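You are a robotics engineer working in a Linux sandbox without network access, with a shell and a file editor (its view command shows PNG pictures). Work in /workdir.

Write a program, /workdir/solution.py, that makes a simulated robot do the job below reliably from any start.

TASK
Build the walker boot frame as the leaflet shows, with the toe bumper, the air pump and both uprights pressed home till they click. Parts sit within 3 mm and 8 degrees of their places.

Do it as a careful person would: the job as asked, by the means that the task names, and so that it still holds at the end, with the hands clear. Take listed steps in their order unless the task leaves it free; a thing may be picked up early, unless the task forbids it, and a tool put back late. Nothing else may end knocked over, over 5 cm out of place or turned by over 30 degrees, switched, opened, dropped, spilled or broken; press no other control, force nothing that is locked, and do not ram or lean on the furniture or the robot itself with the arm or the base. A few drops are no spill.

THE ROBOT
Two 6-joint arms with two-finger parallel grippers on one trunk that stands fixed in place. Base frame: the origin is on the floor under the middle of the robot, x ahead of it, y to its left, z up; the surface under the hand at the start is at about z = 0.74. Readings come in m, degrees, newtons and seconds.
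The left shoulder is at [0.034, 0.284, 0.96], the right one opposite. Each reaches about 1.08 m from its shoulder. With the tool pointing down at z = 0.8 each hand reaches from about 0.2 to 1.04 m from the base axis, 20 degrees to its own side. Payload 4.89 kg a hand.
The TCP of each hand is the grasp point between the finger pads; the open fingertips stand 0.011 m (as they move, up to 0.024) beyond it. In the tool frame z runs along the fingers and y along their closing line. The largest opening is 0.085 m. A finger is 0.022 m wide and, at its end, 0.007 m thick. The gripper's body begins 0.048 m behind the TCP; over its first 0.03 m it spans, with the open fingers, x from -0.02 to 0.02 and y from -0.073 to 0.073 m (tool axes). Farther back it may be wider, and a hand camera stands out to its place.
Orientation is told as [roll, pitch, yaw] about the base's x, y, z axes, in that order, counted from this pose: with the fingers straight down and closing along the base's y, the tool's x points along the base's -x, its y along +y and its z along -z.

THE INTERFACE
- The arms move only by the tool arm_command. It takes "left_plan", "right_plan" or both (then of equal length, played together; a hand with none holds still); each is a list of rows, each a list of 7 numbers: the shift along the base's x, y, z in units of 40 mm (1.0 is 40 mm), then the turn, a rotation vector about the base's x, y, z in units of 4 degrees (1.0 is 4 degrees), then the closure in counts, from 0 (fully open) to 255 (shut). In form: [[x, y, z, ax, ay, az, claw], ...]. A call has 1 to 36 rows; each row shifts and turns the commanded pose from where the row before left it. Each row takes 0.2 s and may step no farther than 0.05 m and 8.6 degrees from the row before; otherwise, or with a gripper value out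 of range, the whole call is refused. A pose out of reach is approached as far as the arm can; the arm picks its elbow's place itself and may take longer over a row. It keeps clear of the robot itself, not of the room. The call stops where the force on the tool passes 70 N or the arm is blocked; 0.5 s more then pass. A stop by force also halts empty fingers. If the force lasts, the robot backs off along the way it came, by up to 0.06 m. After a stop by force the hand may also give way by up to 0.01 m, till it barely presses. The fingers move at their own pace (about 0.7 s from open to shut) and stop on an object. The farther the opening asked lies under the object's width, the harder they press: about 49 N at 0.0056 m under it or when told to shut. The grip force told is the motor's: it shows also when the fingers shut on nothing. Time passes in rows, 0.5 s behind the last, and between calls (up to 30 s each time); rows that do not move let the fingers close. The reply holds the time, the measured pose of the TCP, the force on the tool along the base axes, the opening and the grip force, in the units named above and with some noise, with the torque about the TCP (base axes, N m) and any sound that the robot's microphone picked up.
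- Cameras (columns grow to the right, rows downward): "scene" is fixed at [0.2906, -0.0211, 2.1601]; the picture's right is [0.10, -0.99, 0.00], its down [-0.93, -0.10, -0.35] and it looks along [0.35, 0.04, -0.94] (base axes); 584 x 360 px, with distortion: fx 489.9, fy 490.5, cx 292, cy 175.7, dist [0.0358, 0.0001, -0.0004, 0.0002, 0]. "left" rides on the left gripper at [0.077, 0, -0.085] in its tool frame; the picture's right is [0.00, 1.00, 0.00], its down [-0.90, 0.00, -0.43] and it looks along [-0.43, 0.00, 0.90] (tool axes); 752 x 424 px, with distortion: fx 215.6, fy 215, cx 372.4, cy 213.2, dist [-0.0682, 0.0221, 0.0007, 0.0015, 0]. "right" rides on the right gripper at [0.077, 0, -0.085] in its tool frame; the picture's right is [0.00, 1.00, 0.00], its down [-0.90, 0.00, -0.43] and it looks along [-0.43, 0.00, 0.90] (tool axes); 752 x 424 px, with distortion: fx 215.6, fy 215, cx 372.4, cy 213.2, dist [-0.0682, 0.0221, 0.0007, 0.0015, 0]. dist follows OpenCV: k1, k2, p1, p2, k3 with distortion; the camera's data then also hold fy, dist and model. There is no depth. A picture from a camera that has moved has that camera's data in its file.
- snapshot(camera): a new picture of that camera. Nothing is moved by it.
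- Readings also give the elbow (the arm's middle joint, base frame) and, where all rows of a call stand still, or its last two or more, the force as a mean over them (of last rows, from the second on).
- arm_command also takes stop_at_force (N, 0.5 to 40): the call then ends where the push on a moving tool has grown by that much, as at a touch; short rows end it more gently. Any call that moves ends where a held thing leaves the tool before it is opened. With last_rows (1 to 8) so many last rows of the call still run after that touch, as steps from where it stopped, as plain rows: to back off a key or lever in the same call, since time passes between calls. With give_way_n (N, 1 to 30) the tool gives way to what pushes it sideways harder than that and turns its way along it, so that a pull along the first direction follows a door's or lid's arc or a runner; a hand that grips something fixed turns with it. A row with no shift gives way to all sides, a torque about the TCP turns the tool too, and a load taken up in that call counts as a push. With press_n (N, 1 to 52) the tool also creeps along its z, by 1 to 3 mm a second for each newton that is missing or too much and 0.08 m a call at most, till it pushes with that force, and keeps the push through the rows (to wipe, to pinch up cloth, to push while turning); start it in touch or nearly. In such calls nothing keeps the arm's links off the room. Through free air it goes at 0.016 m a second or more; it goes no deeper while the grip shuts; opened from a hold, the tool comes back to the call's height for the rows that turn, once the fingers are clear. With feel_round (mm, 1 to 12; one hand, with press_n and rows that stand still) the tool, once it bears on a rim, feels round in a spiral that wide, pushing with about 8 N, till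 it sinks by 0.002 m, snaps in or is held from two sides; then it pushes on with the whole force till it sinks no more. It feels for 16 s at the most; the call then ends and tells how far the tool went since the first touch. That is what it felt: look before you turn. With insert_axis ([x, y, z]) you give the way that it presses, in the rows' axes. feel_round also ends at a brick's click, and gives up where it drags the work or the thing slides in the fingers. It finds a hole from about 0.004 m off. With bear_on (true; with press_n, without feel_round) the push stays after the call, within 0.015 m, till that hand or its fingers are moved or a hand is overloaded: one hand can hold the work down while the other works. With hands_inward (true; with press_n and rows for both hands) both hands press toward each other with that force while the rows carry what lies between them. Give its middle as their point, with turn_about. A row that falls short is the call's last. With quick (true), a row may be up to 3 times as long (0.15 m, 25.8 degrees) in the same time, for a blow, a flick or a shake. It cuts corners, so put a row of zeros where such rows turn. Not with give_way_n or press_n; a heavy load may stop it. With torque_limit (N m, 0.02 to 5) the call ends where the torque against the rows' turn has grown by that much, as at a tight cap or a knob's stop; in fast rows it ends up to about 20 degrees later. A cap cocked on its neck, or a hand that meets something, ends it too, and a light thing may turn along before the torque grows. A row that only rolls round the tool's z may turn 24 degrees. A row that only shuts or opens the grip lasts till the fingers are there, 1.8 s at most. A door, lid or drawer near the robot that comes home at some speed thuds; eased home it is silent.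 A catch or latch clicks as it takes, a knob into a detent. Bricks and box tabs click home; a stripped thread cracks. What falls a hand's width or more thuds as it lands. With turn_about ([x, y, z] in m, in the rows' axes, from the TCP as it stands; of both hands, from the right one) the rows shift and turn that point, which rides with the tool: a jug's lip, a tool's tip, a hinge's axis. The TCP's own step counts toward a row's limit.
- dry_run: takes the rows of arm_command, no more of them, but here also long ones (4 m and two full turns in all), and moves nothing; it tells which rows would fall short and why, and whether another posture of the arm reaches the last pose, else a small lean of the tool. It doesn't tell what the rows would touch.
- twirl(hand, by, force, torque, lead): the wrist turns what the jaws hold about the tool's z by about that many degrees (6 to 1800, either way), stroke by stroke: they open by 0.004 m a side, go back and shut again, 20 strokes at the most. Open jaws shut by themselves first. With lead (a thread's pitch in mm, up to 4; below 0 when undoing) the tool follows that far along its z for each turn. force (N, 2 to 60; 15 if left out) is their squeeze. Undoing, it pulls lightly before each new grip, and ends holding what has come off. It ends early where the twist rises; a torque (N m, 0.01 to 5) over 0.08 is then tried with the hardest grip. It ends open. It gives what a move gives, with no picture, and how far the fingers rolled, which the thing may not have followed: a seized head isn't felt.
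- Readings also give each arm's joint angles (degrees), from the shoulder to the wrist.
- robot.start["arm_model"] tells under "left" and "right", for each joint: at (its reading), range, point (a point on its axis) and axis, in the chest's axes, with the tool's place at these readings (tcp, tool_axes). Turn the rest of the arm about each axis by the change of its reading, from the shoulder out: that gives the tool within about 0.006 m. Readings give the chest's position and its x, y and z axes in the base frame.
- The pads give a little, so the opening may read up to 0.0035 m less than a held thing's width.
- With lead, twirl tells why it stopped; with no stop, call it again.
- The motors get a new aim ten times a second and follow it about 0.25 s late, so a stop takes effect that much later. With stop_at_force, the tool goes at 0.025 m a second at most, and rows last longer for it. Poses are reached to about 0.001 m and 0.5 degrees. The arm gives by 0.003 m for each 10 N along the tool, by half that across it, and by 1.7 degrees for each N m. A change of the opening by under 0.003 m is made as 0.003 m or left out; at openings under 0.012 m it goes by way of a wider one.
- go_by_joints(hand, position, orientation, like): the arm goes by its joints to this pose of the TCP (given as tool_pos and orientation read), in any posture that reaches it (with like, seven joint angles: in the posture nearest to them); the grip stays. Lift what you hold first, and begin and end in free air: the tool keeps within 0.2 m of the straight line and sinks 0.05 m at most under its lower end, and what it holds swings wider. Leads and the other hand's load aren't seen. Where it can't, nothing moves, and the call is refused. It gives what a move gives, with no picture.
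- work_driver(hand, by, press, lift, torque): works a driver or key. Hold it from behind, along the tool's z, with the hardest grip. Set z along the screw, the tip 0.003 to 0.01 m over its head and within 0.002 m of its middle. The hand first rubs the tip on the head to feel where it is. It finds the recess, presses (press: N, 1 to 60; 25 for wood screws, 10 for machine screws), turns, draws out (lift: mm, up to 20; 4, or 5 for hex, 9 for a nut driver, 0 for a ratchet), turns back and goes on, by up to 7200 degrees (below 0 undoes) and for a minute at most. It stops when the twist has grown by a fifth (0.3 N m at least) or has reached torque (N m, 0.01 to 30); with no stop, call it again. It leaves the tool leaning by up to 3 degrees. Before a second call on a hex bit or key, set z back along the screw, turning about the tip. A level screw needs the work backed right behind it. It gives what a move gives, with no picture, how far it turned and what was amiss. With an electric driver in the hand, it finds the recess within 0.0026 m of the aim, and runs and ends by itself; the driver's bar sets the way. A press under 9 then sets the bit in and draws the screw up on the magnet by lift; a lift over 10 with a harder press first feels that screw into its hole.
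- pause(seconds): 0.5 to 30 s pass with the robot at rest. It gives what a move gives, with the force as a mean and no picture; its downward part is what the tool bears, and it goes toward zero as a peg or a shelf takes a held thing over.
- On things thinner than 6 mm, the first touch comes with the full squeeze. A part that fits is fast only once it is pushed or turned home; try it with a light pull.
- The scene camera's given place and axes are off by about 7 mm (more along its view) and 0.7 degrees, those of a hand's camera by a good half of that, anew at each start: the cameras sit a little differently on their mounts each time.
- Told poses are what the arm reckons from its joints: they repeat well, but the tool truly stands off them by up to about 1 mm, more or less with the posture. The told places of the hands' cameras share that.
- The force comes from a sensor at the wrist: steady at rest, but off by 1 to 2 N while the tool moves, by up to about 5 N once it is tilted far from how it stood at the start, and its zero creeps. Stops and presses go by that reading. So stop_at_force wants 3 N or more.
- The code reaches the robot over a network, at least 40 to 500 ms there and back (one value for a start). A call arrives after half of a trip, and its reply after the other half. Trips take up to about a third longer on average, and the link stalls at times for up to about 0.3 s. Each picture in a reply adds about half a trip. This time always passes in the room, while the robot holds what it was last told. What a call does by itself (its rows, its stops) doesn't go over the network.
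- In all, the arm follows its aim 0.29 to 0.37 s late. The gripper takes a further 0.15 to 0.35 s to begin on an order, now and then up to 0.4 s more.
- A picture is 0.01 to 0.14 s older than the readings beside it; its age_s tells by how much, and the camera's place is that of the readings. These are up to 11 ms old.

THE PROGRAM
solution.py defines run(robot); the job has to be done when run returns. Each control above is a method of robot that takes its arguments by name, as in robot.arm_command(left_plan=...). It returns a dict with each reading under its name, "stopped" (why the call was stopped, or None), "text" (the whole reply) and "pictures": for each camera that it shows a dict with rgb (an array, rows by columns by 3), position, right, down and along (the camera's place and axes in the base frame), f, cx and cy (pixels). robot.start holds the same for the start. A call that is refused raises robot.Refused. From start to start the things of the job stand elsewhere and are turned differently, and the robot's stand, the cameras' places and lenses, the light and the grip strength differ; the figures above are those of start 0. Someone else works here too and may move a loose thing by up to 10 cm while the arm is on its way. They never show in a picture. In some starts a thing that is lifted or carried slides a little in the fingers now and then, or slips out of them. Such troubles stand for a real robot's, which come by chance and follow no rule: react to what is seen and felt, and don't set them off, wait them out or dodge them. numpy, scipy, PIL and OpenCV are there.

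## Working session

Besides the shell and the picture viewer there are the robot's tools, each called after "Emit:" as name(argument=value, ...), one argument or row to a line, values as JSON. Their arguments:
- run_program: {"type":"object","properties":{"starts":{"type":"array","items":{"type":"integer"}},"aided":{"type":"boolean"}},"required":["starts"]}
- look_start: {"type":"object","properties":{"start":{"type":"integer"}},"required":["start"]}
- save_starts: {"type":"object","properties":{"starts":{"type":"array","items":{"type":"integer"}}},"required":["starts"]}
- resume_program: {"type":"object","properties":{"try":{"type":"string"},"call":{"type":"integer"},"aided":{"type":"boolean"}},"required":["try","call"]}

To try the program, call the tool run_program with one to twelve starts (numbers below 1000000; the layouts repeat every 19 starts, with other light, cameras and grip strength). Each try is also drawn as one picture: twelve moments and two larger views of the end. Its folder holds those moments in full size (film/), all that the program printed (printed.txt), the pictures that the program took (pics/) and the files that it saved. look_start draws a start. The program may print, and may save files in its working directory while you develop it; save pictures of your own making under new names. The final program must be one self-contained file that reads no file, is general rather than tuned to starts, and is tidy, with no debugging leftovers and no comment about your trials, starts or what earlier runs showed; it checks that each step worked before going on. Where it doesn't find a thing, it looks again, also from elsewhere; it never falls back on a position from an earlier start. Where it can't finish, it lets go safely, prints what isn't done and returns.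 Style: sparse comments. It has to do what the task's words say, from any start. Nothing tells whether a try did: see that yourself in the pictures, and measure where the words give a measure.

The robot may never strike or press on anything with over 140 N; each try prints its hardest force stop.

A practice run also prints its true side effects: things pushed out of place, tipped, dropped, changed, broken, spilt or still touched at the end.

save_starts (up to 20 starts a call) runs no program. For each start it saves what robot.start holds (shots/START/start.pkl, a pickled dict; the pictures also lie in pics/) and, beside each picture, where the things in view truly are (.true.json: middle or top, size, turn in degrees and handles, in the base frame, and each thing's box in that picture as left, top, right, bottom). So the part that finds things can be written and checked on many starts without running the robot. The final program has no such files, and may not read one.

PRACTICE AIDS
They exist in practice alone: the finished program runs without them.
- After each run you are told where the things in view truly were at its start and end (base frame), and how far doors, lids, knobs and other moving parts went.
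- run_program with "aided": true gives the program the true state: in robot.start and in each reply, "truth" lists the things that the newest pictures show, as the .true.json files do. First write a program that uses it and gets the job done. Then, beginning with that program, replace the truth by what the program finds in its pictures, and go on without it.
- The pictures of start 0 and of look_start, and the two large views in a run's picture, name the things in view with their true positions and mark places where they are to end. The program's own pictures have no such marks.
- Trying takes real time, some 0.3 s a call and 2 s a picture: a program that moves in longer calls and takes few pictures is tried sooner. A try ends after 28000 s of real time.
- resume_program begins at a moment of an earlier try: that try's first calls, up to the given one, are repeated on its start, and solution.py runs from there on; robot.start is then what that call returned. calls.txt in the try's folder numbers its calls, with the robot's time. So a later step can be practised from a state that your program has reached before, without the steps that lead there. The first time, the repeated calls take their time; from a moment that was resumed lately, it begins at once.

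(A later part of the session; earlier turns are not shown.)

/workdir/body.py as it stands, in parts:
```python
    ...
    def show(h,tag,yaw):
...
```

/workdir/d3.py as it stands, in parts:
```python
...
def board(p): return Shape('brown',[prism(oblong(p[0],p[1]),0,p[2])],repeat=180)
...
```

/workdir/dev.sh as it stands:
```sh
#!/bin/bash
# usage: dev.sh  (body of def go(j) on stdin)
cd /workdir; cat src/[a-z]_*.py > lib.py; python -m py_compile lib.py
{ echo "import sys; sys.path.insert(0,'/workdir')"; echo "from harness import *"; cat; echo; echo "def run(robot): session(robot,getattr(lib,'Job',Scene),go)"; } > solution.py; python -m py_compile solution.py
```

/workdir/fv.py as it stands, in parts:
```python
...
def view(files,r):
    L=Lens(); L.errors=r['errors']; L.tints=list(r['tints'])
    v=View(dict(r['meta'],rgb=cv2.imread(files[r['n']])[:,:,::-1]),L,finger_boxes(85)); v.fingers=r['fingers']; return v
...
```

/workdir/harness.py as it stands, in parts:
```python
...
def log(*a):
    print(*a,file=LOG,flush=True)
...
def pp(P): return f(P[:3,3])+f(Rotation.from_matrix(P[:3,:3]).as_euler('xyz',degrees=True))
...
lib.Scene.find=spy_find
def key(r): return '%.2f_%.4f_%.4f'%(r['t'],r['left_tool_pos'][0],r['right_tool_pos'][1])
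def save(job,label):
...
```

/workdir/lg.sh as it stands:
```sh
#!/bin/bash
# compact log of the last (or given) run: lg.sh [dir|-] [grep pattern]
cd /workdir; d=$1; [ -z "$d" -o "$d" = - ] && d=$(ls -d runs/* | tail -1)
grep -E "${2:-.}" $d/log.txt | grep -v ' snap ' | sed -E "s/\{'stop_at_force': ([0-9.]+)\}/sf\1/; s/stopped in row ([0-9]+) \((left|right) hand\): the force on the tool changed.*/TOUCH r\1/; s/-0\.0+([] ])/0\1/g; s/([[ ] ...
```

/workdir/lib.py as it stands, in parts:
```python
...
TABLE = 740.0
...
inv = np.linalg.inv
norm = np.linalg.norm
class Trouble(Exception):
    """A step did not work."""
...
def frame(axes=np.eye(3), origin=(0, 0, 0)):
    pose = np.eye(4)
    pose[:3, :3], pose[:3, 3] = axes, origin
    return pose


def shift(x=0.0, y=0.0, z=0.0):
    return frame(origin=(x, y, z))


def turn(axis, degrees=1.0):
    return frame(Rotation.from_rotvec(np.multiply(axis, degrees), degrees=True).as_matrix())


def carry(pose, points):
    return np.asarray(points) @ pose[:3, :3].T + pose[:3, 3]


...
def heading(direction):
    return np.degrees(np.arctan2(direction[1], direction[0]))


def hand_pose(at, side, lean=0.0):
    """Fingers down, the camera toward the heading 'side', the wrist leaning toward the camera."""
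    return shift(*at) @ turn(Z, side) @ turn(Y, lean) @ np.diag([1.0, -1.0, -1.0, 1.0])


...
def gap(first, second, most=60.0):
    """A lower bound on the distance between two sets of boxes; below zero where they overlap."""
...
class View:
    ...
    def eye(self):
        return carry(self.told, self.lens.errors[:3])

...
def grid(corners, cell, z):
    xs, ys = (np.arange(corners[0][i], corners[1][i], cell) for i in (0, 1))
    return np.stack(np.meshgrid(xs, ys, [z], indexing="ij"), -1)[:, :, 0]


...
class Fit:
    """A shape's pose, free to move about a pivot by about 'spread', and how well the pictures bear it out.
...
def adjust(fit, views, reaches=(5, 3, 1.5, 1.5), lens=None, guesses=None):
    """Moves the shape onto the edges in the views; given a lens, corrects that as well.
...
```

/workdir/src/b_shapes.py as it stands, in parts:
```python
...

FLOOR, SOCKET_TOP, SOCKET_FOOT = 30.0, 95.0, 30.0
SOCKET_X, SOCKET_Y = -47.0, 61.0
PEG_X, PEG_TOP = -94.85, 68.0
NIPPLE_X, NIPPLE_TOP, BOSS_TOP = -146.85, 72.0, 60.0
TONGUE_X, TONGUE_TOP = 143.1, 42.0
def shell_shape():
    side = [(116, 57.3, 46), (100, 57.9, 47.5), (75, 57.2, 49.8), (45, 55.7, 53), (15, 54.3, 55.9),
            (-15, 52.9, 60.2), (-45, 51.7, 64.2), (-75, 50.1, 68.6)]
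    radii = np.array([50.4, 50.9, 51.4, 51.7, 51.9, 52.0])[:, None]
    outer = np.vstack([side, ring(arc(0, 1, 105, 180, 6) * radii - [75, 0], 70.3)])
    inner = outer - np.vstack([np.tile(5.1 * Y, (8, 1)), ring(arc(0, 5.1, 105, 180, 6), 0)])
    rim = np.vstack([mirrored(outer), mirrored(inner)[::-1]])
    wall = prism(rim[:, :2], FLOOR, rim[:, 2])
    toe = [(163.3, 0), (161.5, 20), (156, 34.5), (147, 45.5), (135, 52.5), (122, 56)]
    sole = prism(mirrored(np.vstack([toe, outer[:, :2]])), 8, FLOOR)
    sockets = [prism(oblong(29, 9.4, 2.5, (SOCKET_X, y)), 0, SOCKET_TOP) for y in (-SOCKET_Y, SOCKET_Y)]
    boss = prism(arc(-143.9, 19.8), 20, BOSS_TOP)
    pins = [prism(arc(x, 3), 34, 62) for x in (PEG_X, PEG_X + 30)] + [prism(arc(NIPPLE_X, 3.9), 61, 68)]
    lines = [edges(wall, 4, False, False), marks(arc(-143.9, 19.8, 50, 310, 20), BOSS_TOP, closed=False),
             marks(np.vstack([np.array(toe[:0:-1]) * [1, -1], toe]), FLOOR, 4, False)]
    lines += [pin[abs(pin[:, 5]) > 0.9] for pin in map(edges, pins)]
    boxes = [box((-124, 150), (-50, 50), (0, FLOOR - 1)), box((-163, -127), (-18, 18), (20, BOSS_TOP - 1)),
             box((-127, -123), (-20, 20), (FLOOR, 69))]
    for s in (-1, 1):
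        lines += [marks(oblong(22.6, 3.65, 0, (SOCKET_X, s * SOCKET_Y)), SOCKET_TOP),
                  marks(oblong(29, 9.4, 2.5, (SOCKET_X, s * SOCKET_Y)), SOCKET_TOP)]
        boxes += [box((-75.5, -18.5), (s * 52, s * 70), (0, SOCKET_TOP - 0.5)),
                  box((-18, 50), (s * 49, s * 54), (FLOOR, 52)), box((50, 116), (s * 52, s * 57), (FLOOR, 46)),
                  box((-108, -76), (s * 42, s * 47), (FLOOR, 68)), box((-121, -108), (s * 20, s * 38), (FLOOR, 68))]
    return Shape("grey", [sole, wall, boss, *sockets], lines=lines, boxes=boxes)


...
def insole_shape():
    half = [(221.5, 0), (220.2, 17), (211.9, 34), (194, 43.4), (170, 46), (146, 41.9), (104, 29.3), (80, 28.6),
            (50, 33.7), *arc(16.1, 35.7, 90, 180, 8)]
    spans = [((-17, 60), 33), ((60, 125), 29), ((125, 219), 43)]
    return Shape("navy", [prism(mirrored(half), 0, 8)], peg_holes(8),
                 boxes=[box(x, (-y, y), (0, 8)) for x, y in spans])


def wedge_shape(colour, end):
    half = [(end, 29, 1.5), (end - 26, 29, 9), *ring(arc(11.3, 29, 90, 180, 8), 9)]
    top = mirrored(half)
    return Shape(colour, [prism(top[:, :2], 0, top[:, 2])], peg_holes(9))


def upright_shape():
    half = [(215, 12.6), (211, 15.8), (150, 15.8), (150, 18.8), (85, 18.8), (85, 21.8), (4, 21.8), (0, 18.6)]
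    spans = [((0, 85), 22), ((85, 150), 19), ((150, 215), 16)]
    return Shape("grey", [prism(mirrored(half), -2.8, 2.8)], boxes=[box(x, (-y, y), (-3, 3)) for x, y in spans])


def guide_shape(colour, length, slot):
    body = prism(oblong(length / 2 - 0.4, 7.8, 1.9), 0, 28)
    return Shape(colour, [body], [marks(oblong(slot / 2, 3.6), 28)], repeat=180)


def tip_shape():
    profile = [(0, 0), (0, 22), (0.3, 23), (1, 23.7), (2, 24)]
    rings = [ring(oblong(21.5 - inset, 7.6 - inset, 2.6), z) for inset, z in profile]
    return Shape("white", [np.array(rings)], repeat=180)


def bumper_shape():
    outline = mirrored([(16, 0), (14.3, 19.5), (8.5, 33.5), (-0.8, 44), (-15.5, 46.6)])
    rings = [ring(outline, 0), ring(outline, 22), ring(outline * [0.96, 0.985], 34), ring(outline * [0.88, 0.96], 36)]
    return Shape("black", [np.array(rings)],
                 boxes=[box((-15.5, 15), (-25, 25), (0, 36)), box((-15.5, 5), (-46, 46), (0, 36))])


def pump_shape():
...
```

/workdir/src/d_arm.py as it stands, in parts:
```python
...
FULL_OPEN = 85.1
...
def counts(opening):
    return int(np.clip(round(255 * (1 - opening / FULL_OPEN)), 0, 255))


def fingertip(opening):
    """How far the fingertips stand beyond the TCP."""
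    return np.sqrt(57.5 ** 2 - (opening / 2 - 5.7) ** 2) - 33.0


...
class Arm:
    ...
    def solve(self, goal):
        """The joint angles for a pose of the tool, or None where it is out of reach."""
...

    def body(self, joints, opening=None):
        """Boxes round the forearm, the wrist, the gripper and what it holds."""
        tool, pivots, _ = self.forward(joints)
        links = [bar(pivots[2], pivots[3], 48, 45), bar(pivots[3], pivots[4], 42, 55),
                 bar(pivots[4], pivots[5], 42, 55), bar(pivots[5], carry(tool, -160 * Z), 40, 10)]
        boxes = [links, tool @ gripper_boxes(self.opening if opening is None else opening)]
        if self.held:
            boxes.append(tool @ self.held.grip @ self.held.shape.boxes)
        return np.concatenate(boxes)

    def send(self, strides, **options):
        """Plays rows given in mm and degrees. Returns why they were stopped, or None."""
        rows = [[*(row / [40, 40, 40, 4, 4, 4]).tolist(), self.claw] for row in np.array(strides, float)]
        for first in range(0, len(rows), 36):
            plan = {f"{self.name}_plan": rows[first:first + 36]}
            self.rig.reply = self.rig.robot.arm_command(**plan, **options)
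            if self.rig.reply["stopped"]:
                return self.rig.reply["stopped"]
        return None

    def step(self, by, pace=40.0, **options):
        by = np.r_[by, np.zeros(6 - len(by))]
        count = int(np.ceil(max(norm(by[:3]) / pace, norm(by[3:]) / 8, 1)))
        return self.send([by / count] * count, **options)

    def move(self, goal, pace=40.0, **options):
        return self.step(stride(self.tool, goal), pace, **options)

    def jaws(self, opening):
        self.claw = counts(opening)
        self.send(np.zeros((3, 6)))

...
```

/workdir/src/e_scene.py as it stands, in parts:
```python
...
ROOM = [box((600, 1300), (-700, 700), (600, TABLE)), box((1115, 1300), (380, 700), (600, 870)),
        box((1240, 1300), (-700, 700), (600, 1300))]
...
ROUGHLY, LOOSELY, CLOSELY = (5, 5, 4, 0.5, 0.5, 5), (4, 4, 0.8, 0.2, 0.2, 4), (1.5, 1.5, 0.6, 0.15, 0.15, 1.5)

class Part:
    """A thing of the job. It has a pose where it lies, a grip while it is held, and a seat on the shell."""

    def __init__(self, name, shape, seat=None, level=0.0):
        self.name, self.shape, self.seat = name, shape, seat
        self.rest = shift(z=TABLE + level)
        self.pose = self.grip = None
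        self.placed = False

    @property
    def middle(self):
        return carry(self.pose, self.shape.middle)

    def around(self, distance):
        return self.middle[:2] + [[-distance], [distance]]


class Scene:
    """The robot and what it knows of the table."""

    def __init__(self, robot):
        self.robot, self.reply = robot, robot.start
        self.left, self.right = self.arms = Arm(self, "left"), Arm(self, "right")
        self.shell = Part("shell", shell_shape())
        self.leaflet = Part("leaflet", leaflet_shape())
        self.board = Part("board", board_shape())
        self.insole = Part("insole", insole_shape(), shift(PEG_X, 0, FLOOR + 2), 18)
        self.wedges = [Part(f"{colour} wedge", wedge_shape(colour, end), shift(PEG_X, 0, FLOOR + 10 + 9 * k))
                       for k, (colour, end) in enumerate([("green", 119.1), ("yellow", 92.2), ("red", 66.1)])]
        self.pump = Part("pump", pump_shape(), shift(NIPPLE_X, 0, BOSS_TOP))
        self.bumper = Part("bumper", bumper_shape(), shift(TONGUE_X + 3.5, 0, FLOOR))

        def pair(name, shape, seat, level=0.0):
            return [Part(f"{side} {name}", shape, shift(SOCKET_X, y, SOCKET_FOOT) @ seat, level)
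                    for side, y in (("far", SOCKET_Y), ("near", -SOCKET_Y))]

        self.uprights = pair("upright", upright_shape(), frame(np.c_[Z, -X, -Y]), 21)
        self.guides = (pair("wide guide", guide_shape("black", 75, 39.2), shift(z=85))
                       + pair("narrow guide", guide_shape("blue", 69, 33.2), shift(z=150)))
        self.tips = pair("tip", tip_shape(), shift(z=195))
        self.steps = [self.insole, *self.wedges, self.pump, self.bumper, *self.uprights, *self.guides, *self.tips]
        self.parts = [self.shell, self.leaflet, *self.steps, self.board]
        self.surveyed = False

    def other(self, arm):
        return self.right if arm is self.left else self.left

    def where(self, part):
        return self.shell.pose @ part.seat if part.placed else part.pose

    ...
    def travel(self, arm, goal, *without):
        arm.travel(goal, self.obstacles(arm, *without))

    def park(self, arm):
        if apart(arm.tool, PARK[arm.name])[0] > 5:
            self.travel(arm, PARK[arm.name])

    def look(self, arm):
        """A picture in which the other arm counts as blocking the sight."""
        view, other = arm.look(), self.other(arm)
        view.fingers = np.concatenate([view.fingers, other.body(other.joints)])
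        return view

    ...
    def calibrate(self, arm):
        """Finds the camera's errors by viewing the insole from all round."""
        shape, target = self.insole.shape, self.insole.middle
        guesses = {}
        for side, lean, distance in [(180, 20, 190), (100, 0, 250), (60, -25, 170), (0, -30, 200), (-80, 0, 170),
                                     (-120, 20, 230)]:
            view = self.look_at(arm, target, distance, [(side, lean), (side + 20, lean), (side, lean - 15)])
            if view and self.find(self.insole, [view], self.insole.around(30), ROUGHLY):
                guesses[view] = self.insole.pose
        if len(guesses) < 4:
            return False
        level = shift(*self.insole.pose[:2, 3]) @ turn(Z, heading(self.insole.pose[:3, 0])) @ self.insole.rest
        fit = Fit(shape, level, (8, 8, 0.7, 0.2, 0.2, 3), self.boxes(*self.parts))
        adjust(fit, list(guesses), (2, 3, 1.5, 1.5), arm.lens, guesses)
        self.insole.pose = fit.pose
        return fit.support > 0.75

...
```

```bash
cd /workdir && W=250 ./lg.sh - 'press|x |sunk|fit|Err|Troub|Refus'
```

```text
x 45 lean 10 touch -1.115543000953835
#150 t276.2 R n8 [0 0.0 0] c255 {'press_n': 10, 'insert_axis': [0, 0, -1]} -> [884.5 34.3 802.0] F[-1.9 -1.1 9.8] T[0.06 -0.04 -0.01] w0.0 g39 
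 n 10 sunk 1.1000000000000227
 fit[refit] shell v[151] sup0.80 n42 tinge-0.78 d[-1.89 -0.59 -1.41 0.48 0.20 -0.74 0] [875.9 79.7 737.6][0 0.7 -77.5]
#152 t279.3 R n8 [0 0.0 0] c255 {'press_n': 30, 'insert_axis': [0, 0, -1]} -> [884.4 34.4 801.1] F[-5.9 -3.1 28.9] T[-0.02 0.16 0.02] w0.0 g38 
 n 30 sunk 2.0
 fit[refit] shell v[153] sup0.78 n46 tinge-0.18 d[-0.84 -1.57 3.08 -1.47 -0.22 -0.51 0] [875.2 76.9 740.7][-0.1 -0.8 -78.0]
x 70 lean 10 touch -3.1081218889985394
#157 t288.0 R n8 [0 0.0 0] c255 {'press_n': 10, 'insert_axis': [0, 0, -1]} -> [885.4 8.8 801.8] F[-3.2 -2.2 10.0] T[0.12 -0.01 0.01] w0.0 g39 
 n 10 sunk 2.1000000000000227
 fit[refit] shell v[158] sup0.68 n55 tinge0.01 d[-1.42 -0.31 0.89 -0.28 -0.17 -0.63 0] [873.9 76.4 741.6][0 -1.1 -78.7]
#159 t291.1 R n8 [0 0.0 0] c255 {'press_n': 30, 'insert_axis': [0, 0, -1]} -> [886.2 7.4 800.1] F[-8.6 -6.0 30.8] T[-0.06 0.26 0.04] w0.0 g39 
 n 30 sunk 3.7999999999999545
 fit[refit] shell v[160] sup0.33 n46 tinge0.12 d[-1.74 0.61 0.03 0.19 1.27 -0.70 0] [871.1 77.1 741.6][-1.2 -0.7 -79.4]
x 95 lean 10 touch -4.063485745905723
#164 t299.7 R n8 [0 0.0 0] c255 {'press_n': 10, 'insert_axis': [0, 0, -1]} -> [886.3 -17.4 800.4] F[-3.3 -4.9 9.2] T[0.02 -0.03 0.04] w0.0 g38 
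 n 10 sunk 3.7000000000000455
 fit[refit] shell v[165] sup0.30 n53 tinge-0.01 d[1.35 1.02 0.10 -0.43 -0.19 0.68 0] [872.6 77.8 741.7][-1.1 -1.2 -78.7]
#166 t302.8 R n8 [0 0.0 0] c255 {'press_n': 30, 'insert_axis': [0, 0, -1]} -> [886.3 -17.8 798.5] F[-7.5 -8.0 29.3] T[-0.01 0.21 0.10] w0.0 g39 
 n 30 sunk 5.600000000000023
 fit[refit] shell v[167] sup0.33 n49 tinge-0.08 d[0.64 -0.46 -0.25 0.06 0.55 0.36 0] [872.8 77.4 741.5][-1.6 -1.0 -78.3]
x 118 lean 10 touch -4.932178956996609
#171 t311.8 R n8 [0 0.0 0] c255 {'press_n': 10, 'insert_axis': [0, 0, -1]} -> [895.2 -38.9 798.7] F[-3.7 -6.1 10.6] T[-0.01 0 0.08] w0.0 g39 
 n 10 sunk 5.300000000000068
 fit[refit] shell v[172] sup0.30 n49 tinge-0.03 d[0.26 1.54 -0.42 -0.26 1.21 0.40 0] [872.1 78.7 741.1][-2.9 -1.0 -77.9]
#173 t314.8 R n8 [0 0.0 0] c255 {'press_n': 30, 'insert_axis': [0, 0, -1]} -> [895.7 -39.3 796.7] F[-8.0 -7.5 29.2] T[-0.12 0.21 0.13] w0.0 g39 
 n 30 sunk 7.300000000000068
 fit[refit] shell v[174] sup0.24 n53 tinge-0.11 d[0.18 -1.55 -1.05 -0.32 -1.59 0.03 0] [873.6 76.9 740.0][-1.4 -1.6 -77.9]
```

```bash
cd /workdir
python - <<'E'
s=open('src/b_shapes.py').read()
s=s.replace('''    lines += [pin[abs(pin[:, 5]) > 0.9] for pin in map(edges, pins)]
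''','''    lines += [pin[abs(pin[:, 5]) > 0.9] for pin in map(edges, pins)]
''')
open('src/b_shapes.py','w').write(s)
E
cat > src/e_parts.py <<'E'
# ---------------------------------------------------------------- how each part is handled

class Hold:
    """A way to grip a part: the tool's pose in the part's frame, the fingertips 'deep' beyond the point 'at'."""

    def __init__(self, at, side, lean, width, deep=0.0, spare=6.0, squeeze=8.0):
        self.tool = hand_pose(at, side, lean) @ shift(z=deep - fingertip(width))
        self.width, self.open, self.shut = width, min(width + 2 * spare, FULL_OPEN), width - squeeze


def above(z, lean):
    """The height of the fingertips' middle that puts their lower corner at z."""
    return z + 11 * abs(np.sin(np.radians(lean)))


class Part:
    """A thing on the table. It has a pose where it lies, a grip while it is held, and a seat on the shell.

    holds      grips from which it can be fitted, the best first
    spares     further grips, good for moving it elsewhere
    alike      turns that leave it looking the same
    entry      the height over its seat at which it meets the shell
    play       how far it may be off, along and across the shell, and still go in
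    steady_at  where along the shell the other hand holds that down; such a part clicks
    soft       the width under which it squashes in a grip"""

    def __init__(self, name, shape, seat=None, level=0.0, holds=(), spares=(), alike=(), entry=0.0, play=(0.5, 0.5),
                 steady_at=None, soft=0.0):
        self.name, self.shape, self.seat, self.level = name, shape, seat, level
        self.holds, self.spares, self.alike = list(holds), list(spares), [np.eye(4), *alike]
        self.entry, self.play, self.steady_at, self.soft = entry, play, steady_at, soft
        self.rest = shift(z=TABLE + level)
        self.pose = self.grip = None
        self.placed = False

    @property
    def middle(self):
        return carry(self.pose, self.shape.middle)

    def around(self, distance):
        return self.middle[:2] + [[-distance], [distance]]

    def settled(self):
        """Its pose, freed of any rise or tilt against the way it rests."""
        spin = self.pose[:3, :3] @ self.rest[:3, :3].T
        lying = turn(Z, heading([spin[0, 0] + spin[1, 1], spin[1, 0] - spin[0, 1]])) @ self.rest
        return shift(*(self.middle - carry(lying, self.shape.middle))[:2]) @ lying


def foam(name, shape, bottom, x, width, squeeze, level=0.0):
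    """Foam is held lightly, as its holes narrow in a grip."""
    def holds(stances):
        return [Hold((x, 0, above(2.2, lean)), side, lean, width, 0, 5, squeeze) for side, lean in stances]

    return Part(name, shape, shift(PEG_X, 0, bottom), level, holds([(180, 0)]),
                holds((side, lean) for lean in (0, 12, -12, 24, -24) for side in (180, 0)),
                entry=PEG_TOP - bottom, play=(0.8, 0.8), soft=58.3)


def insole():
    return foam("insole", insole_shape(), INSIDE, 94, 58.5, 4, level=18)


def wedges():
    kinds = [("green", 119.1, 88), ("yellow", 92.2, 50), ("red", 66.1, 26)]
    return [foam(f"{colour} wedge", wedge_shape(colour, end), INSIDE + 8 + 9 * k, x, 58, 3)
            for k, (colour, end, x) in enumerate(kinds)]


def pump():
    holds = [Hold((0, 0, 21), side, lean, 36, 12, 9) for lean in (15, 25, 35, 45) for side in (180, 210)]
    return Part("pump", pump_shape(), shift(NIPPLE_X, 0, BOSS_TOP), holds=holds,
                alike=[turn(Z, angle) for angle in range(15, 360, 15)], entry=NIPPLE_TOP - BOSS_TOP,
                play=(0.6, 0.6), steady_at=42, soft=37.3)


def bumper():
    def holds(side):
        return [Hold((0, 0, above(12, lean)), side, lean, 30.4) for lean in (10, 20, 30, 40)]

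    return Part("bumper", bumper_shape(), shift(TONGUE_X + 3.5, 0, FLOOR), holds=holds(-90), spares=holds(90),
                entry=TONGUE_TOP - FLOOR, steady_at=-48)


def on_uprights(name, shape, seat, **details):
    return [Part(f"{side} {name}", shape, shift(SOCKET_X, y, SOCKET_FOOT) @ seat, **details)
            for side, y in (("far", SOCKET_Y), ("near", -SOCKET_Y))]


def uprights():
    holds = [Hold((x, 0, above(-11, lean)), 180, lean, 38) for lean in (-45, -38) for x in (115, 108, 122)]
    spares = [Hold((108, 0, above(-1.2, lean)), side, lean, 38) for lean in (0, 15) for side in (180, 0)]
    return on_uprights("upright", upright_shape(), frame(np.c_[Z, -X, -Y]), level=21, holds=holds, spares=spares,
                       alike=[turn(X, 180)], entry=SOCKET_TOP - SOCKET_FOOT, play=(2.5, 0.45), steady_at=42)


def sleeves(name, shape, step, play):
    """Guides and tips are taken from the heel's side, so that the upright passes between the fingers."""
    length = shape.size[0] + 0.8
    holds = [Hold((x, 0, above(2.5, lean)), 180, lean, 16) for lean in (40, 46, 34) for x in (-2, -9)]
    spares = [Hold((0, 0, above(4, lean)), side, lean, width, spare=spare)
              for spare in (6, 3.5) for lean in (0, 15, 30, 42) for side, width in ((180, 16), (90, length))]
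    return on_uprights(name, shape, shift(z=step), holds=holds, spares=spares, alike=[turn(Z, 180)],
                       entry=215 - step, play=play)


E
python - <<'E'
s=open('/workdir/src/b_shapes.py').read()
s=s.replace("FLOOR, SOCKET_TOP, SOCKET_FOOT = 30.0, 95.0, 30.0","FLOOR, INSIDE, SOCKET_TOP, SOCKET_FOOT = 30.0, 32.0, 95.0, 30.0")
open('/workdir/src/b_shapes.py','w').write(s)
s=open('/workdir/src/e_scene.py').read()
a=s.index('class Part:'); b=s.index('class Scene:')
s=s[:a]+s[b:]
a=s.index('        self.insole = Part('); b=s.index('        self.steps =')
s=s[:a]+'''        self.insole, self.wedges, self.pump, self.bumper = insole(), wedges(), pump(), bumper()
        self.uprights = uprights()
        self.guides = (sleeves("wide guide", guide_shape("black", 75, 39.2), 85, (3, 0.45))
                       + sleeves("narrow guide", guide_shape("blue", 69, 33.2), 150, (2, 0.45)))
        self.tips = sleeves("tip", tip_shape(), 195, (2, 0.4))
'''+s[b:]
s=s.replace('''        level = shift(*self.insole.pose[:2, 3]) @ turn(Z, heading(self.insole.pose[:3, 0])) @ self.insole.rest
        fit = Fit(shape, level,''','''        fit = Fit(shape, self.insole.settled(),''')
open('/workdir/src/f_scene.py','w').write(s)
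import os; os.remove('/workdir/src/e_scene.py'); os.remove('/workdir/src/f_job.py')
s=open('/workdir/src/d_arm.py').read()
s=s.replace('''            if self.rig.reply["stopped"]:
                return''','''            self.rig.clicks += "snap" in str(self.rig.reply.get("heard"))
            if self.rig.reply["stopped"]:
                return''')
open('/workdir/src/d_arm.py','w').write(s)
s=open('/workdir/src/f_scene.py').read()
s=s.replace('''        self.surveyed = False
''','''        self.surveyed = False
        self.clicks = 0
''',1)
open('/workdir/src/f_scene.py','w').write(s)
E
cat > src/g_job.py <<'E'
# ---------------------------------------------------------------- the work

IN_HAND = (1.5, 1, 0.8, 0.4, 1.5, 0.6, 0.02)
AT_SEAT = (1.5, 1.5, 0.4, 0.1, 0.1, 0.4)
DOWN = [0, 0, -1]


def probes(play, count):
    """Offsets to try, the likeliest first, spaced so that one of them lies within the play."""
    steps = np.array(list(itertools.product(range(-5, 6), repeat=2))) * np.multiply(play, 1.7)
    return steps[np.argsort(norm(steps, axis=1), kind="stable")[:count]]


class Job(Scene):

    def fits(self, arm, pose, hold, margin, *without, rise=50):
        """Whether the arm can come down to the pose and keep 'margin' from the things beside its fingers."""
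        joints = arm.solve(pose)
        if joints is None or arm.solve(shift(z=rise) @ pose) is None:
            return False
        body = arm.body(joints, hold.open, loaded=False)
        beside = np.concatenate([ROOM[1:], self.boxes(self.board, *without)])
        return gap(body, np.concatenate([ROOM[:1], self.board.pose @ self.board.shape.boxes])) > -1 and \
            gap(body, beside) > margin

    def fitting_holds(self, part):
        """The arms and holds with which the part can be brought down to its seat."""
        seat = self.shell.pose @ part.seat
        lift = shift(z=part.entry - 4 if part in self.wedges else 0)
        return [(arm, hold) for hold in part.holds for arm in self.arms
                if self.fits(arm, lift @ seat @ hold.tool, hold, -2 if part.soft else 1, part, rise=part.entry + 30)]

    def way_to_take(self, part, pose, options, margin):
        for (arm, hold), alike in itertools.product(options, part.alike):
            if self.fits(arm, pose @ alike @ hold.tool, hold, margin, part):
                return arm, hold, pose @ alike
        return None

    def places(self, part):
        """Free places to put a part down, each with the way it would rest there."""
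        flat = [carry(self.board.pose, (x, 0, 0))[:2] for x in (-10, 15, -35)]
        spots = [(place, shift(z=TABLE + 8)) for place in flat]
        table = grid([[680, -400], [950, 480]], 45, TABLE).reshape(-1, 3)[:, :2]
        spots += [(place, shift(z=TABLE)) for place in sorted(table, key=lambda p: norm(p - part.middle[:2]))]
        others = self.boxes(part, self.board)
        for (place, rest), yaw in itertools.product(spots, (-90, -110, -70, -135)):
            pose = shift(*place) @ turn(Z, yaw) @ shift(*-part.shape.middle[:2]) @ rest
            boxes = pose @ part.shape.boxes
            if gap(boxes, others) > 20 and gap(shift(z=1.5) @ boxes, self.board.pose @ self.board.shape.boxes) > 0:
                yield pose, rest

    def relay(self, part, options):
        """Moves the part to a place from which it can be taken for fitting."""
        for margin in (6, 1.5):
            ways = [(arm, hold, part.pose @ alike) for hold in part.spares + part.holds for arm in self.arms
                    for alike in part.alike if self.fits(arm, part.pose @ alike @ hold.tool, hold, margin, part)]
            for place, rest in self.places(part) if ways else ():
                if not self.way_to_take(part, place, options, 6):
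                    continue
                for (arm, hold, pose), alike in itertools.product(ways, part.alike):
                    if self.fits(arm, place @ alike @ hold.tool, hold, 6, part):
                        part.pose = pose
                        self.pick(arm, part, hold)
                        return self.put_down(arm, hold, place @ alike, rest)
        raise Trouble(f"there is no way to take the {part.name}")

    def fetch(self, part):
        """Takes the part with a hold that suits its seat."""
        options = self.fitting_holds(part)
        if not options:
            raise Trouble(f"the seat of the {part.name} is out of reach")
        for _ in range(3):
            way = self.way_to_take(part, part.pose, options, 6) or self.way_to_take(part, part.pose, options, 2.5)
            if way:
                arm, hold, part.pose = way
                self.pick(arm, part, hold)
                return arm, hold
            self.relay(part, options)
        raise Trouble(f"the {part.name} could not be taken")

    def carried(self):
        return [arm.tool @ arm.held.grip @ arm.held.shape.boxes for arm in self.arms if arm.held]

    def refit(self, part, views, spread=CLOSELY, pivot=None):
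        blockers = np.concatenate([self.boxes(part), *self.carried()])
        fit = adjust(Fit(part.shape, part.settled(), spread, blockers, pivot), views)
        part.pose = fit.pose
        return fit

    def check_grip(self, arm, view, spread=IN_HAND):
        part = arm.held
        squash = min(1.0, arm.opening / part.soft) if part.soft else 1.0
        fit = adjust(Fit(part.shape, view.tool @ part.grip, spread, self.boxes(), view.tool @ shift(z=12), squash), [view])
        part.grip = inv(view.tool) @ fit.pose
        return fit

    def pick(self, arm, part, hold):
        self.park(self.other(arm))
        arm.claw = counts(hold.open)
        self.travel(arm, shift(z=50) @ part.pose @ hold.tool)
        views = [self.look(arm)]
        self.refit(part, views, LOOSELY)
        arm.move(shift(z=12) @ part.settled() @ hold.tool)
        views.append(self.look(arm))
        self.refit(part, views)
        arm.move(part.pose @ hold.tool, stop_at_force=5)
        arm.jaws(hold.shut)
        miss = inv(arm.tool) @ part.pose @ hold.tool
        part.grip, arm.held = shift(miss[0, 3], 0, miss[2, 3]) @ inv(hold.tool), part
        if part is not self.shell:
            arm.step(25 * Z)

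    def release(self, arm, opening):
        part = arm.held
        part.pose, part.grip, arm.held = arm.tool @ part.grip, None, None
        arm.jaws(opening)

    def put_down(self, arm, hold, place, rest):
        part = arm.held
        self.travel(arm, shift(z=25) @ place @ inv(part.grip))
        self.check_grip(arm, self.look(arm))
        arm.move(shift(z=-3) @ place @ inv(part.grip), stop_at_force=3.5)
        self.release(arm, hold.open)
        part.rest = rest
        arm.step(45 * Z)

    def draw_shell(self, goal):
        arm, shell = self.left, self.shell
        hold = Hold((SOCKET_X, -SOCKET_Y, 73), 180, 0, 18.9, spare=10)
        self.pick(arm, shell, hold)
        arm.step(3 * Z)
        arm.move(shift(z=3) @ goal @ inv(shell.grip), pace=12)
        arm.step(-3 * Z)
        self.release(arm, hold.open)
        shell.pose = goal
        arm.step(55 * Z)
        self.refit(shell, [self.look(arm)], LOOSELY)

    def steady(self, arm, part):
        """The other hand holds the shell down, so that it does not rock while the part is pressed in."""
        helper = self.other(arm)
        seat = self.shell.pose @ part.seat @ inv(part.grip)
        busy = np.concatenate([arm.body(arm.solve(shift(z=z) @ seat)) for z in (0, part.entry + 30)])
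        top = INSIDE + (8 if part.steady_at > 0 else 34)
        toward = 0 if part.steady_at > 0 else 180
        for lean, side in itertools.product((0, 10, 20, 30, 40), (0, -30, -60, -90)):
            side = toward + side * np.sign(part.steady_at)
            pose = self.shell.pose @ Hold((part.steady_at, 0, above(top, lean)), side, lean, 0).tool
            joints = helper.solve(pose)
            if joints is None or helper.solve(shift(z=25) @ pose) is None:
                continue
            if gap(helper.body(joints, 0), busy) > 15 and gap(shift(z=4) @ helper.body(joints, 0), self.boxes()) > 1:
                helper.claw = counts(0)
                self.travel(helper, shift(z=25) @ pose)
                helper.move(shift(z=-6) @ pose, stop_at_force=4)
                helper.send(np.zeros((8, 6)), press_n=32, insert_axis=DOWN, bear_on=True)
                return
        raise Trouble("no hand can hold the shell down")

    def let_up(self, arm):
        arm.send(np.zeros((8, 6)), press_n=1, insert_axis=DOWN)

    def aim(self, arm, part):
        """Hovers over the seat and measures it and the held part in the same pictures. Returns the seat's pose."""
        seat, views = self.shell.pose @ part.seat, []
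        post = self.uprights[int(part.seat[1, 3] < 0)]
        for height in (32, 7):
            goal = shift(z=part.entry + height) @ seat @ inv(part.grip)
            arm.move(goal) if views else self.travel(arm, goal)
            views.append(self.look(arm))
            self.check_grip(arm, views[-1])
            self.refit(self.shell, views, AT_SEAT, seat)
            seat = self.shell.pose @ part.seat
            if post.placed and part in self.guides + self.tips:
                stand = self.where(post)
                blockers = np.concatenate([self.boxes(post), *self.carried()])
                fit = adjust(Fit(post.shape, stand, (1, 0.7, 0.7, 0.3, 0.3, 0.3), blockers, stand), views)
                seat = fit.pose @ inv(stand) @ seat
        return seat

    def slide_in(self, arm, part, seat):
        """Lowers the held part, trying a little to each side where it catches. Returns its height over the seat."""
        def tool(offset, z):
            return seat @ inv(part.seat) @ shift(*offset, z) @ part.seat @ inv(part.grip)

        height, centre, offsets = part.entry + 0.5, np.zeros(2), list(probes(part.play, 13))
        inside = False
        while offsets:
            offset = centre + offsets.pop(0)
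            arm.move(tool(offset, height + 2.5))
            arm.move(tool(offset, -3), stop_at_force=4)
            height = (arm.tool[:3, 3] - tool(offset, 0)[:3, 3]) @ self.shell.pose[:3, 2]
            if height < min(part.entry - 4.5, 12):
                break
            if height < part.entry - 20 and not inside:
                inside, centre, offsets = True, offset, list(probes((0.45, 9), 9))[1:]
        return height

    def press_home(self, arm):
        before = self.clicks
        for force in (18, 28, 38, 46, 52):
            arm.send(np.zeros((7, 6)), press_n=force, insert_axis=DOWN)
            if self.clicks > before:
                break
        self.let_up(arm)
        return self.clicks > before

    def fit_part(self, part):
        arm, hold = self.fetch(part)
        if part.steady_at:
            self.steady(arm, part)
        seat = self.aim(arm, part)
        self.slide_in(arm, part, seat)
        if part.steady_at:
            self.press_home(arm)
        self.release(arm, hold.width + 4 if part in self.wedges else hold.open)
        part.placed = True
        arm.step(-45 * arm.tool[:3, 2])
        if part.steady_at:
            self.let_up(self.other(arm))
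            self.other(arm).step(40 * Z)


E
python - <<'E'
s=open('/workdir/src/d_arm.py').read()
s=s.replace("def body(self, joints, opening=None):","def body(self, joints, opening=None, loaded=True):").replace("        if self.held:\n            boxes.append","        if self.held and loaded:\n            boxes.append")
open('/workdir/src/d_arm.py','w').write(s)
s=open('/workdir/harness.py').read()
s=s.replace("def key(r):","""def spy(name,show=lambda r:r):
    fn=getattr(lib.Job,name,None)
    if fn is None: return
    def w(self,*a,**k):
        t=time.process_time(); tag=' '.join(x.name if hasattr(x,'name') else pp(x.tool) if isinstance(x,Hold) else '' for x in a)
        log('>>',name,tag); r=fn(self,*a,**k)
        if show: log('<<',name,show(r))
        return r
    setattr(lib.Job,name,w)
for n in('pick','relay','steady','aim','fit_part','put_down','recover'): spy(n,None)
spy('slide_in'); spy('press_home')
def key(r):""")
open('/workdir/harness.py','w').write(s)
E
./dev.sh <<'E'
def go(j):
    for p in j.steps[4:8]:
        j.fit_part(p); save(j,p.name)
E
```

```text
(no output)
```

Emit:
resume_program(
  try="runs/014_start0",
  call=133,
  aided=true,
)

```text
start 0: the program ran to its end; ended at 349 s after 55 calls; force stops 1, the hardest at 70 N; side effects: none; picture: runs/017_start0/film.png
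truly, at the start (base frame, m): boot shell middle [0.902, 0.089, 0.787], turned -94.0 degrees; foam insole middle [0.726, -0.091, 0.762], turned -91.0 degrees; green heel wedge middle [0.802, 0.469, 0.744], turned -98.0 degrees; yellow heel wedge middle [0.906, 0.406, 0.744], turned -115.0 degrees; red heel wedge middle [0.688, 0.439, 0.744], turned -67.0 degrees; wide strap guide middle [0.683, -0.346, 0.754], turned -108.0 degrees; narrow strap guide middle [0.793, -0.314, 0.754], turned -74.0 degrees; upright tip middle [0.961, -0.21, 0.752], turned -101.0 degrees; wide strap guide middle [0.74, -0.333, 0.754], turned -92.0 degrees; narrow strap guide middle [0.852, -0.345, 0.754], turned -102.0 degrees; upright tip middle [0.932, -0.364, 0.752], turned -125.0 degrees; toe bumper middle [0.884, -0.169, 0.758], turned -96.0 degrees; air pump middle [1.047, 0.268, 0.757], turned -98.0 degrees; boot upright middle [0.695, 0.19, 0.761], turned -1.0 degrees; boot upright middle [0.771, 0.188, 0.761], turned -1.0 degrees; boot parts board middle [0.73, 0.042, 0.749], turned -91.0 degrees
truly, at the end (base frame, m): boot shell middle [0.881, 0.081, 0.787], turned -76.0 degrees; foam insole middle [0.882, 0.075, 0.776], turned -76.0 degrees; green heel wedge middle [0.87, 0.124, 0.784], turned -76.0 degrees; yellow heel wedge middle [0.867, 0.137, 0.793], turned -76.0 degrees; red heel wedge middle [0.864, 0.149, 0.802], turned -76.0 degrees; upright tip middle [0.961, -0.21, 0.752], turned -101.0 degrees; narrow strap guide middle [0.852, -0.345, 0.754], turned -102.0 degrees; upright tip middle [0.932, -0.364, 0.752], turned -125.0 degrees; toe bumper middle [0.916, -0.062, 0.79], turned -77.0 degrees; air pump middle [0.846, 0.223, 0.817], turned -174.0 degrees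; boot upright middle [0.695, 0.19, 0.761], turned -1.0 degrees; boot upright middle [0.771, 0.188, 0.761], turned -1.0 degrees; boot parts board middle [0.73, 0.042, 0.749], turned -91.0 degrees; walker boot leaflet middle [1.108, -0.256, 0.873], turned -88.0 degrees
ckpt pump: 163
ckpt bumper: 188
 in w
    log('>>',name,tag); r=fn(self,*a,**k)
                          ~~^^^^^^^^^^^^^
  File "/workdir/lib.py", line 1163, in fit_part
    arm, hold = self.fetch(part)
                ~~~~~~~~~~^^^^^^
  File "/workdir/lib.py", line 1032, in fetch
    self.relay(part, options)
    ~~~~~~~~~~^^^^^^^^^^^^^^^
  File "/workdir/harness.py", line 70, in w
    log('>>',name,tag); r=fn(self,*a,**k)
                          ~~^^^^^^^^^^^^^
  File "/workdir/lib.py", line 1019, in relay
    raise Trouble(f"there is no way to take the {part.name}")
lib.Trouble: there is no way to take the far upright
```

```bash
cd /workdir && sed -i "s/; s\/ +\/ \/g\"/; s\/, 'insert_axis': \\\\[0, 0, -1\\\\]\/\/; s\/ T\\\\[[^]]*\\\\]\/\/; s\/ +\/ \/g\"/" lg.sh; W=170 ./lg.sh - 'press|>>|<<|fit|Err|Troub|Refus|line|stop_at|heard|LEFT|n3 '
```

```text
>> fit_part pump
>> pick left pump [-4.7 0 31.1][180.0 25.0 180.0]
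 fit[refit] pump v[135] sup0.74 n44 tinge0.97 d[0.77 1.58 -0.94 0.01 -0.01 0.25 0] [1045.9 268.0 739.1][0 0 0.2]
 fit[refit] pump v[135, 137] sup0.64 n88 tinge0.96 d[0.33 0 -1.14 0 -0.01 -0.06 0] [1046.2 268.0 738.9][0 0 0.1]
#138 t254.9 L n1 [0.3 -0.1 -12.6] c93 sf5 -> [1040.8 268.0 770.2] F[-2.0 -0.8 1.4] w54.2 g0 
#139 t257.5 L n3 [0 0.0 0] c171 -> [1040.6 268.0 770.7] F[-2.3 -1.1 4.2] w32.5 g28 
>> steady left pump
#142 t267.1 R n1 [0.1 0.8 -31.0] c255 sf4 -> [886.0 35.7 804.0] F[-0.5 -0.2 -0.3] w0.0 g40 TOUCH 
#143 t269.7 R n8 [0 0.0 0] c255 {'press_n': 32, 'bear_on': True} -> [886.3 35.7 801.0] F[-7.2 -3.0 33.0] w0.0 g39 {'right_still pressing with': 32}
>> aim left pump
#144 t274.3 L n13 [-198.0 -40.0 79.1][-3 4 -76] c171 -> [843.1 227.7 874.3] F[-0.3 0.8 1.5] w32.5 g28 {'right_still pressing with': 32}
 fit[grip] pump v[145] sup0.61 n41 tinge0.93 d[-0.01 -0.22 0.30 0.02 0.94 0.04 -0.01] [844.0 222.7 842.6][-0.1 1.2 -76.4]
 fit[refit] shell v[145] sup0.74 n135 tinge0.76 d[-0.18 -0.61 -0.62 0.07 0.03 0.25 0] [878.9 80.4 739.3][0.1 0 -76.2]
#146 t276.0 L n1 [-0.5 0.8 -24.3][-1 -0 0] c171 -> [843.3 228.5 849.7] F[-0.6 0.8 1.8] w36.4 g43 {'right_still pressing with': 32}
 fit[grip] pump v[147] sup0.62 n39 tinge0.88 d[-0.15 -0.22 -0.27 0.05 0.51 -0.04 0] [843.7 223.4 818.6][0.3 0.6 -76.4]
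 fit[refit] shell v[145, 147] sup0.79 n158 tinge0.03 d[0.71 0.35 -0.72 0 0.01 -0.23 0] [878.7 79.6 739.3][0 0.0 -76.4]
>> slide_in left pump 
#148 t277.8 L n1 [0.7 -0.7 -4.3][-1 0 -0] c171 -> [844.2 228.0 845.5] F[-0.5 0.6 1.6] w37.1 g49 {'right_still pressing with': 32}
#149 t279.2 L n1 [-0.2 -0.1 -18.1] c171 sf4 -> [843.7 228.0 840.2] F[-0.3 0.6 1.4] w37.1 g49 TOUCH {'right_still pressing with': 32}
#150 t280.4 L n1 [0 0.8 2.5] c171 -> [843.7 228.5 842.2] F[-0.4 0.7 1.6] w37.1 g49 {'right_still pressing with': 32}
#151 t281.8 L n1 [0 0.3 -14.8] c171 sf4 -> [842.9 228.7 837.9] F[-1.9 1.5 0.1] w37.1 g49 TOUCH {'right_still pressing with': 32}
#152 t283.0 L n1 [0.1 -1.1 2.5] c171 -> [843.6 227.6 842.0] F[-0.7 0.7 1.9] w37.1 g49 {'right_still pressing with': 32}
#153 t284.3 L n1 [-0.6 0 -14.6] c171 sf4 -> [843.1 228.0 838.7] F[-1.9 3.6 0.1] w37.1 g48 TOUCH {'right_still pressing with': 32}
#154 t285.5 L n1 [1.9 0.1 2.5] c171 -> [844.1 227.6 841.0] F[-4.9 2.2 -0.4] w37.1 g49 {'right_still pressing with': 32}
#155 t286.9 L n1 [0.9 0.5 -13.6] c171 sf4 -> [844.5 228.8 836.0] F[-1.6 3.2 0.2] w37.1 g48 TOUCH {'right_still pressing with': 32}
<< slide_in 5.639815099637246
>> press_home left
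#156 t289.3 L n7 [0 0.0 0] c171 {'press_n': 18} -> [845.0 228.9 831.2] F[-8.7 3.5 18.5] w37.1 g48 {'right_still pressing with': 32}
#157 t291.7 L n7 [0 0.0 0] c171 {'press_n': 28} -> [845.0 229.3 830.2] F[-11.6 5.4 28.0] w37.1 g49 {'right_still pressing with': 32, 'heard': 'snap'}
#158 t294.4 L n8 [0 0.0 0] c171 {'press_n': 1} -> [845.1 229.0 830.7] F[-1.6 3.7 1.0] w37.1 g49 {'right_still pressing with': 32}
<< press_home True
#159 t296.4 L n3 [0 0.0 0] c93 -> [845.7 227.2 831.8] F[-0.5 0.8 2.1] w54.2 g0 {'right_still pressing with': 32}
#160 t297.7 L n2 [-4.7 19.6 40.2] c93 -> [841.3 247.1 872.1] F[-0.3 0.9 1.5] w54.2 g0 {'right_still pressing with': 32}
#161 t300.4 R n8 [0 0.0 0] c255 {'press_n': 1} -> [886.6 35.6 803.0] F[1.8 -0.1 1.8] w0.0 g39 
>> fit_part bumper
>> pick right bumper [0 -4.1 37.3][180.0 10.0 -90.0]
 fit[refit] bumper v[166] sup0.72 n101 tinge1.00 d[-1.48 -0.21 0.31 -0.14 0.24 0.12 0] [882.6 -169.3 740.3][-0.2 -0.2 -96.5]
 fit[refit] bumper v[166, 168] sup0.75 n203 tinge0.99 d[0.20 -0.14 -0.04 -0.16 0.29 -0.03 0] [882.8 -169.5 740.0][-0.3 -0.2 -96.5]
#169 t313.9 R n1 [0 -0.3 -12.2] c128 sf5 -> [879.7 -167.9 777.5] F[-1.2 -0.7 -0.7] w42.3 g0 
#170 t316.8 R n3 [0 0.0 0] c188 -> [879.7 -167.9 777.6] F[-1.9 -1.1 -0.1] w30.4 g48 
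>> steady right bumper
#173 t324.3 L n1 [0.3 0.8 -31.2][-0 -1 -0] c255 sf4 -> [867.8 127.1 830.1] F[-0.9 -0.6 0.1] w0.0 g37 TOUCH 
#174 t326.0 L n8 [0 0.0 0] c255 {'press_n': 32, 'bear_on': True} -> [868.1 126.9 828.4] F[-3.3 0.1 8.7] w0.0 g38 stopped in row 5 (left hand): the force on the tool passe
>> aim right bumper
 fit[grip] bumper v[176] sup0.64 n84 tinge0.99 d[-0.10 0.03 0.12 -0.39 0.40 0.30 -0.03] [913.0 -62.1 813.5][-0.5 0.7 -76.6]
 fit[refit] shell v[176] sup0.92 n269 tinge-0.29 d[0.42 0.38 -0.49 -0.11 0.06 -0.60 0] [880.6 79.7 739.7][-0.1 0.1 -77.0]
 fit[grip] bumper v[178] sup0.59 n84 tinge0.98 d[0.14 -0.06 -0.56 -0.09 0.23 -0.43 0.01] [913.3 -63.8 788.9][-0.3 -0.2 -76.8]
 fit[refit] shell v[176, 178] sup0.89 n446 tinge-0.09 d[0.05 -0.23 -0.51 -0.14 0.04 -0.02 0] [880.5 79.6 739.6][-0.1 0 -77.1]
>> slide_in right bumper 
#180 t333.2 R n1 [0.1 0.3 -18.3] c188 sf4 -> [910.0 -63.7 810.5] F[-0.8 -1.4 0.2] w31.8 g49 TOUCH {'stops so far': '1, the hardest at 70 N'}
<< slide_in 3.767809463687149
>> press_home right
#181 t335.7 R n7 [0 0.0 0] c188 {'press_n': 18} -> [910.8 -64.7 807.0] F[-3.6 -5.0 16.8] w31.8 g49 {'stops so far': '1, the hardest at 70 N'}
#182 t338.1 R n7 [0 0.0 0] c188 {'press_n': 28} -> [911.4 -66.3 803.4] F[-5.4 -9.0 26.0] w32.5 g49 {'heard': 'snap', 'stops so far': '1, the hardest at 70 N'}
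#183 t340.7 R n8 [0 0.0 0] c188 {'press_n': 1} -> [910.8 -63.4 808.1] F[0.6 -0.1 1.7] w31.8 g48 {'stops so far': '1, the hardest at 70 N'}
<< press_home True
#184 t342.7 R n3 [0 0.0 0] c128 -> [910.5 -63.4 806.5] F[-0.2 -0.2 -1.1] w42.3 g0 {'stops so far': '1, the hardest at 70 N'}
#186 t346.6 L n8 [0 0.0 0] c255 {'press_n': 1} -> [868.4 126.7 830.5] F[-1.5 -0.7 1.1] w0.0 g37 {'stops so far': '1, the hardest at 70 N'}
>> fit_part far upright
>> relay far upright 
 File "/workdir/harness.py", line 102, in session
 File "solution.py", line 5, in go
 j.fit_part(p); save(j,p.name)
 File "/workdir/harness.py", line 70, in w
 log('>>',name,tag); r=fn(self,*a,**k)
 File "/workdir/lib.py", line 1163, in fit_part
 File "/workdir/lib.py", line 1032, in fetch
 File "/workdir/harness.py", line 70, in w
 log('>>',name,tag); r=fn(self,*a,**k)
 File "/workdir/lib.py", line 1019, in relay
 raise Trouble(f"there is no way to take the {part.name}")
lib.Trouble: there is no way to take the far upright
```

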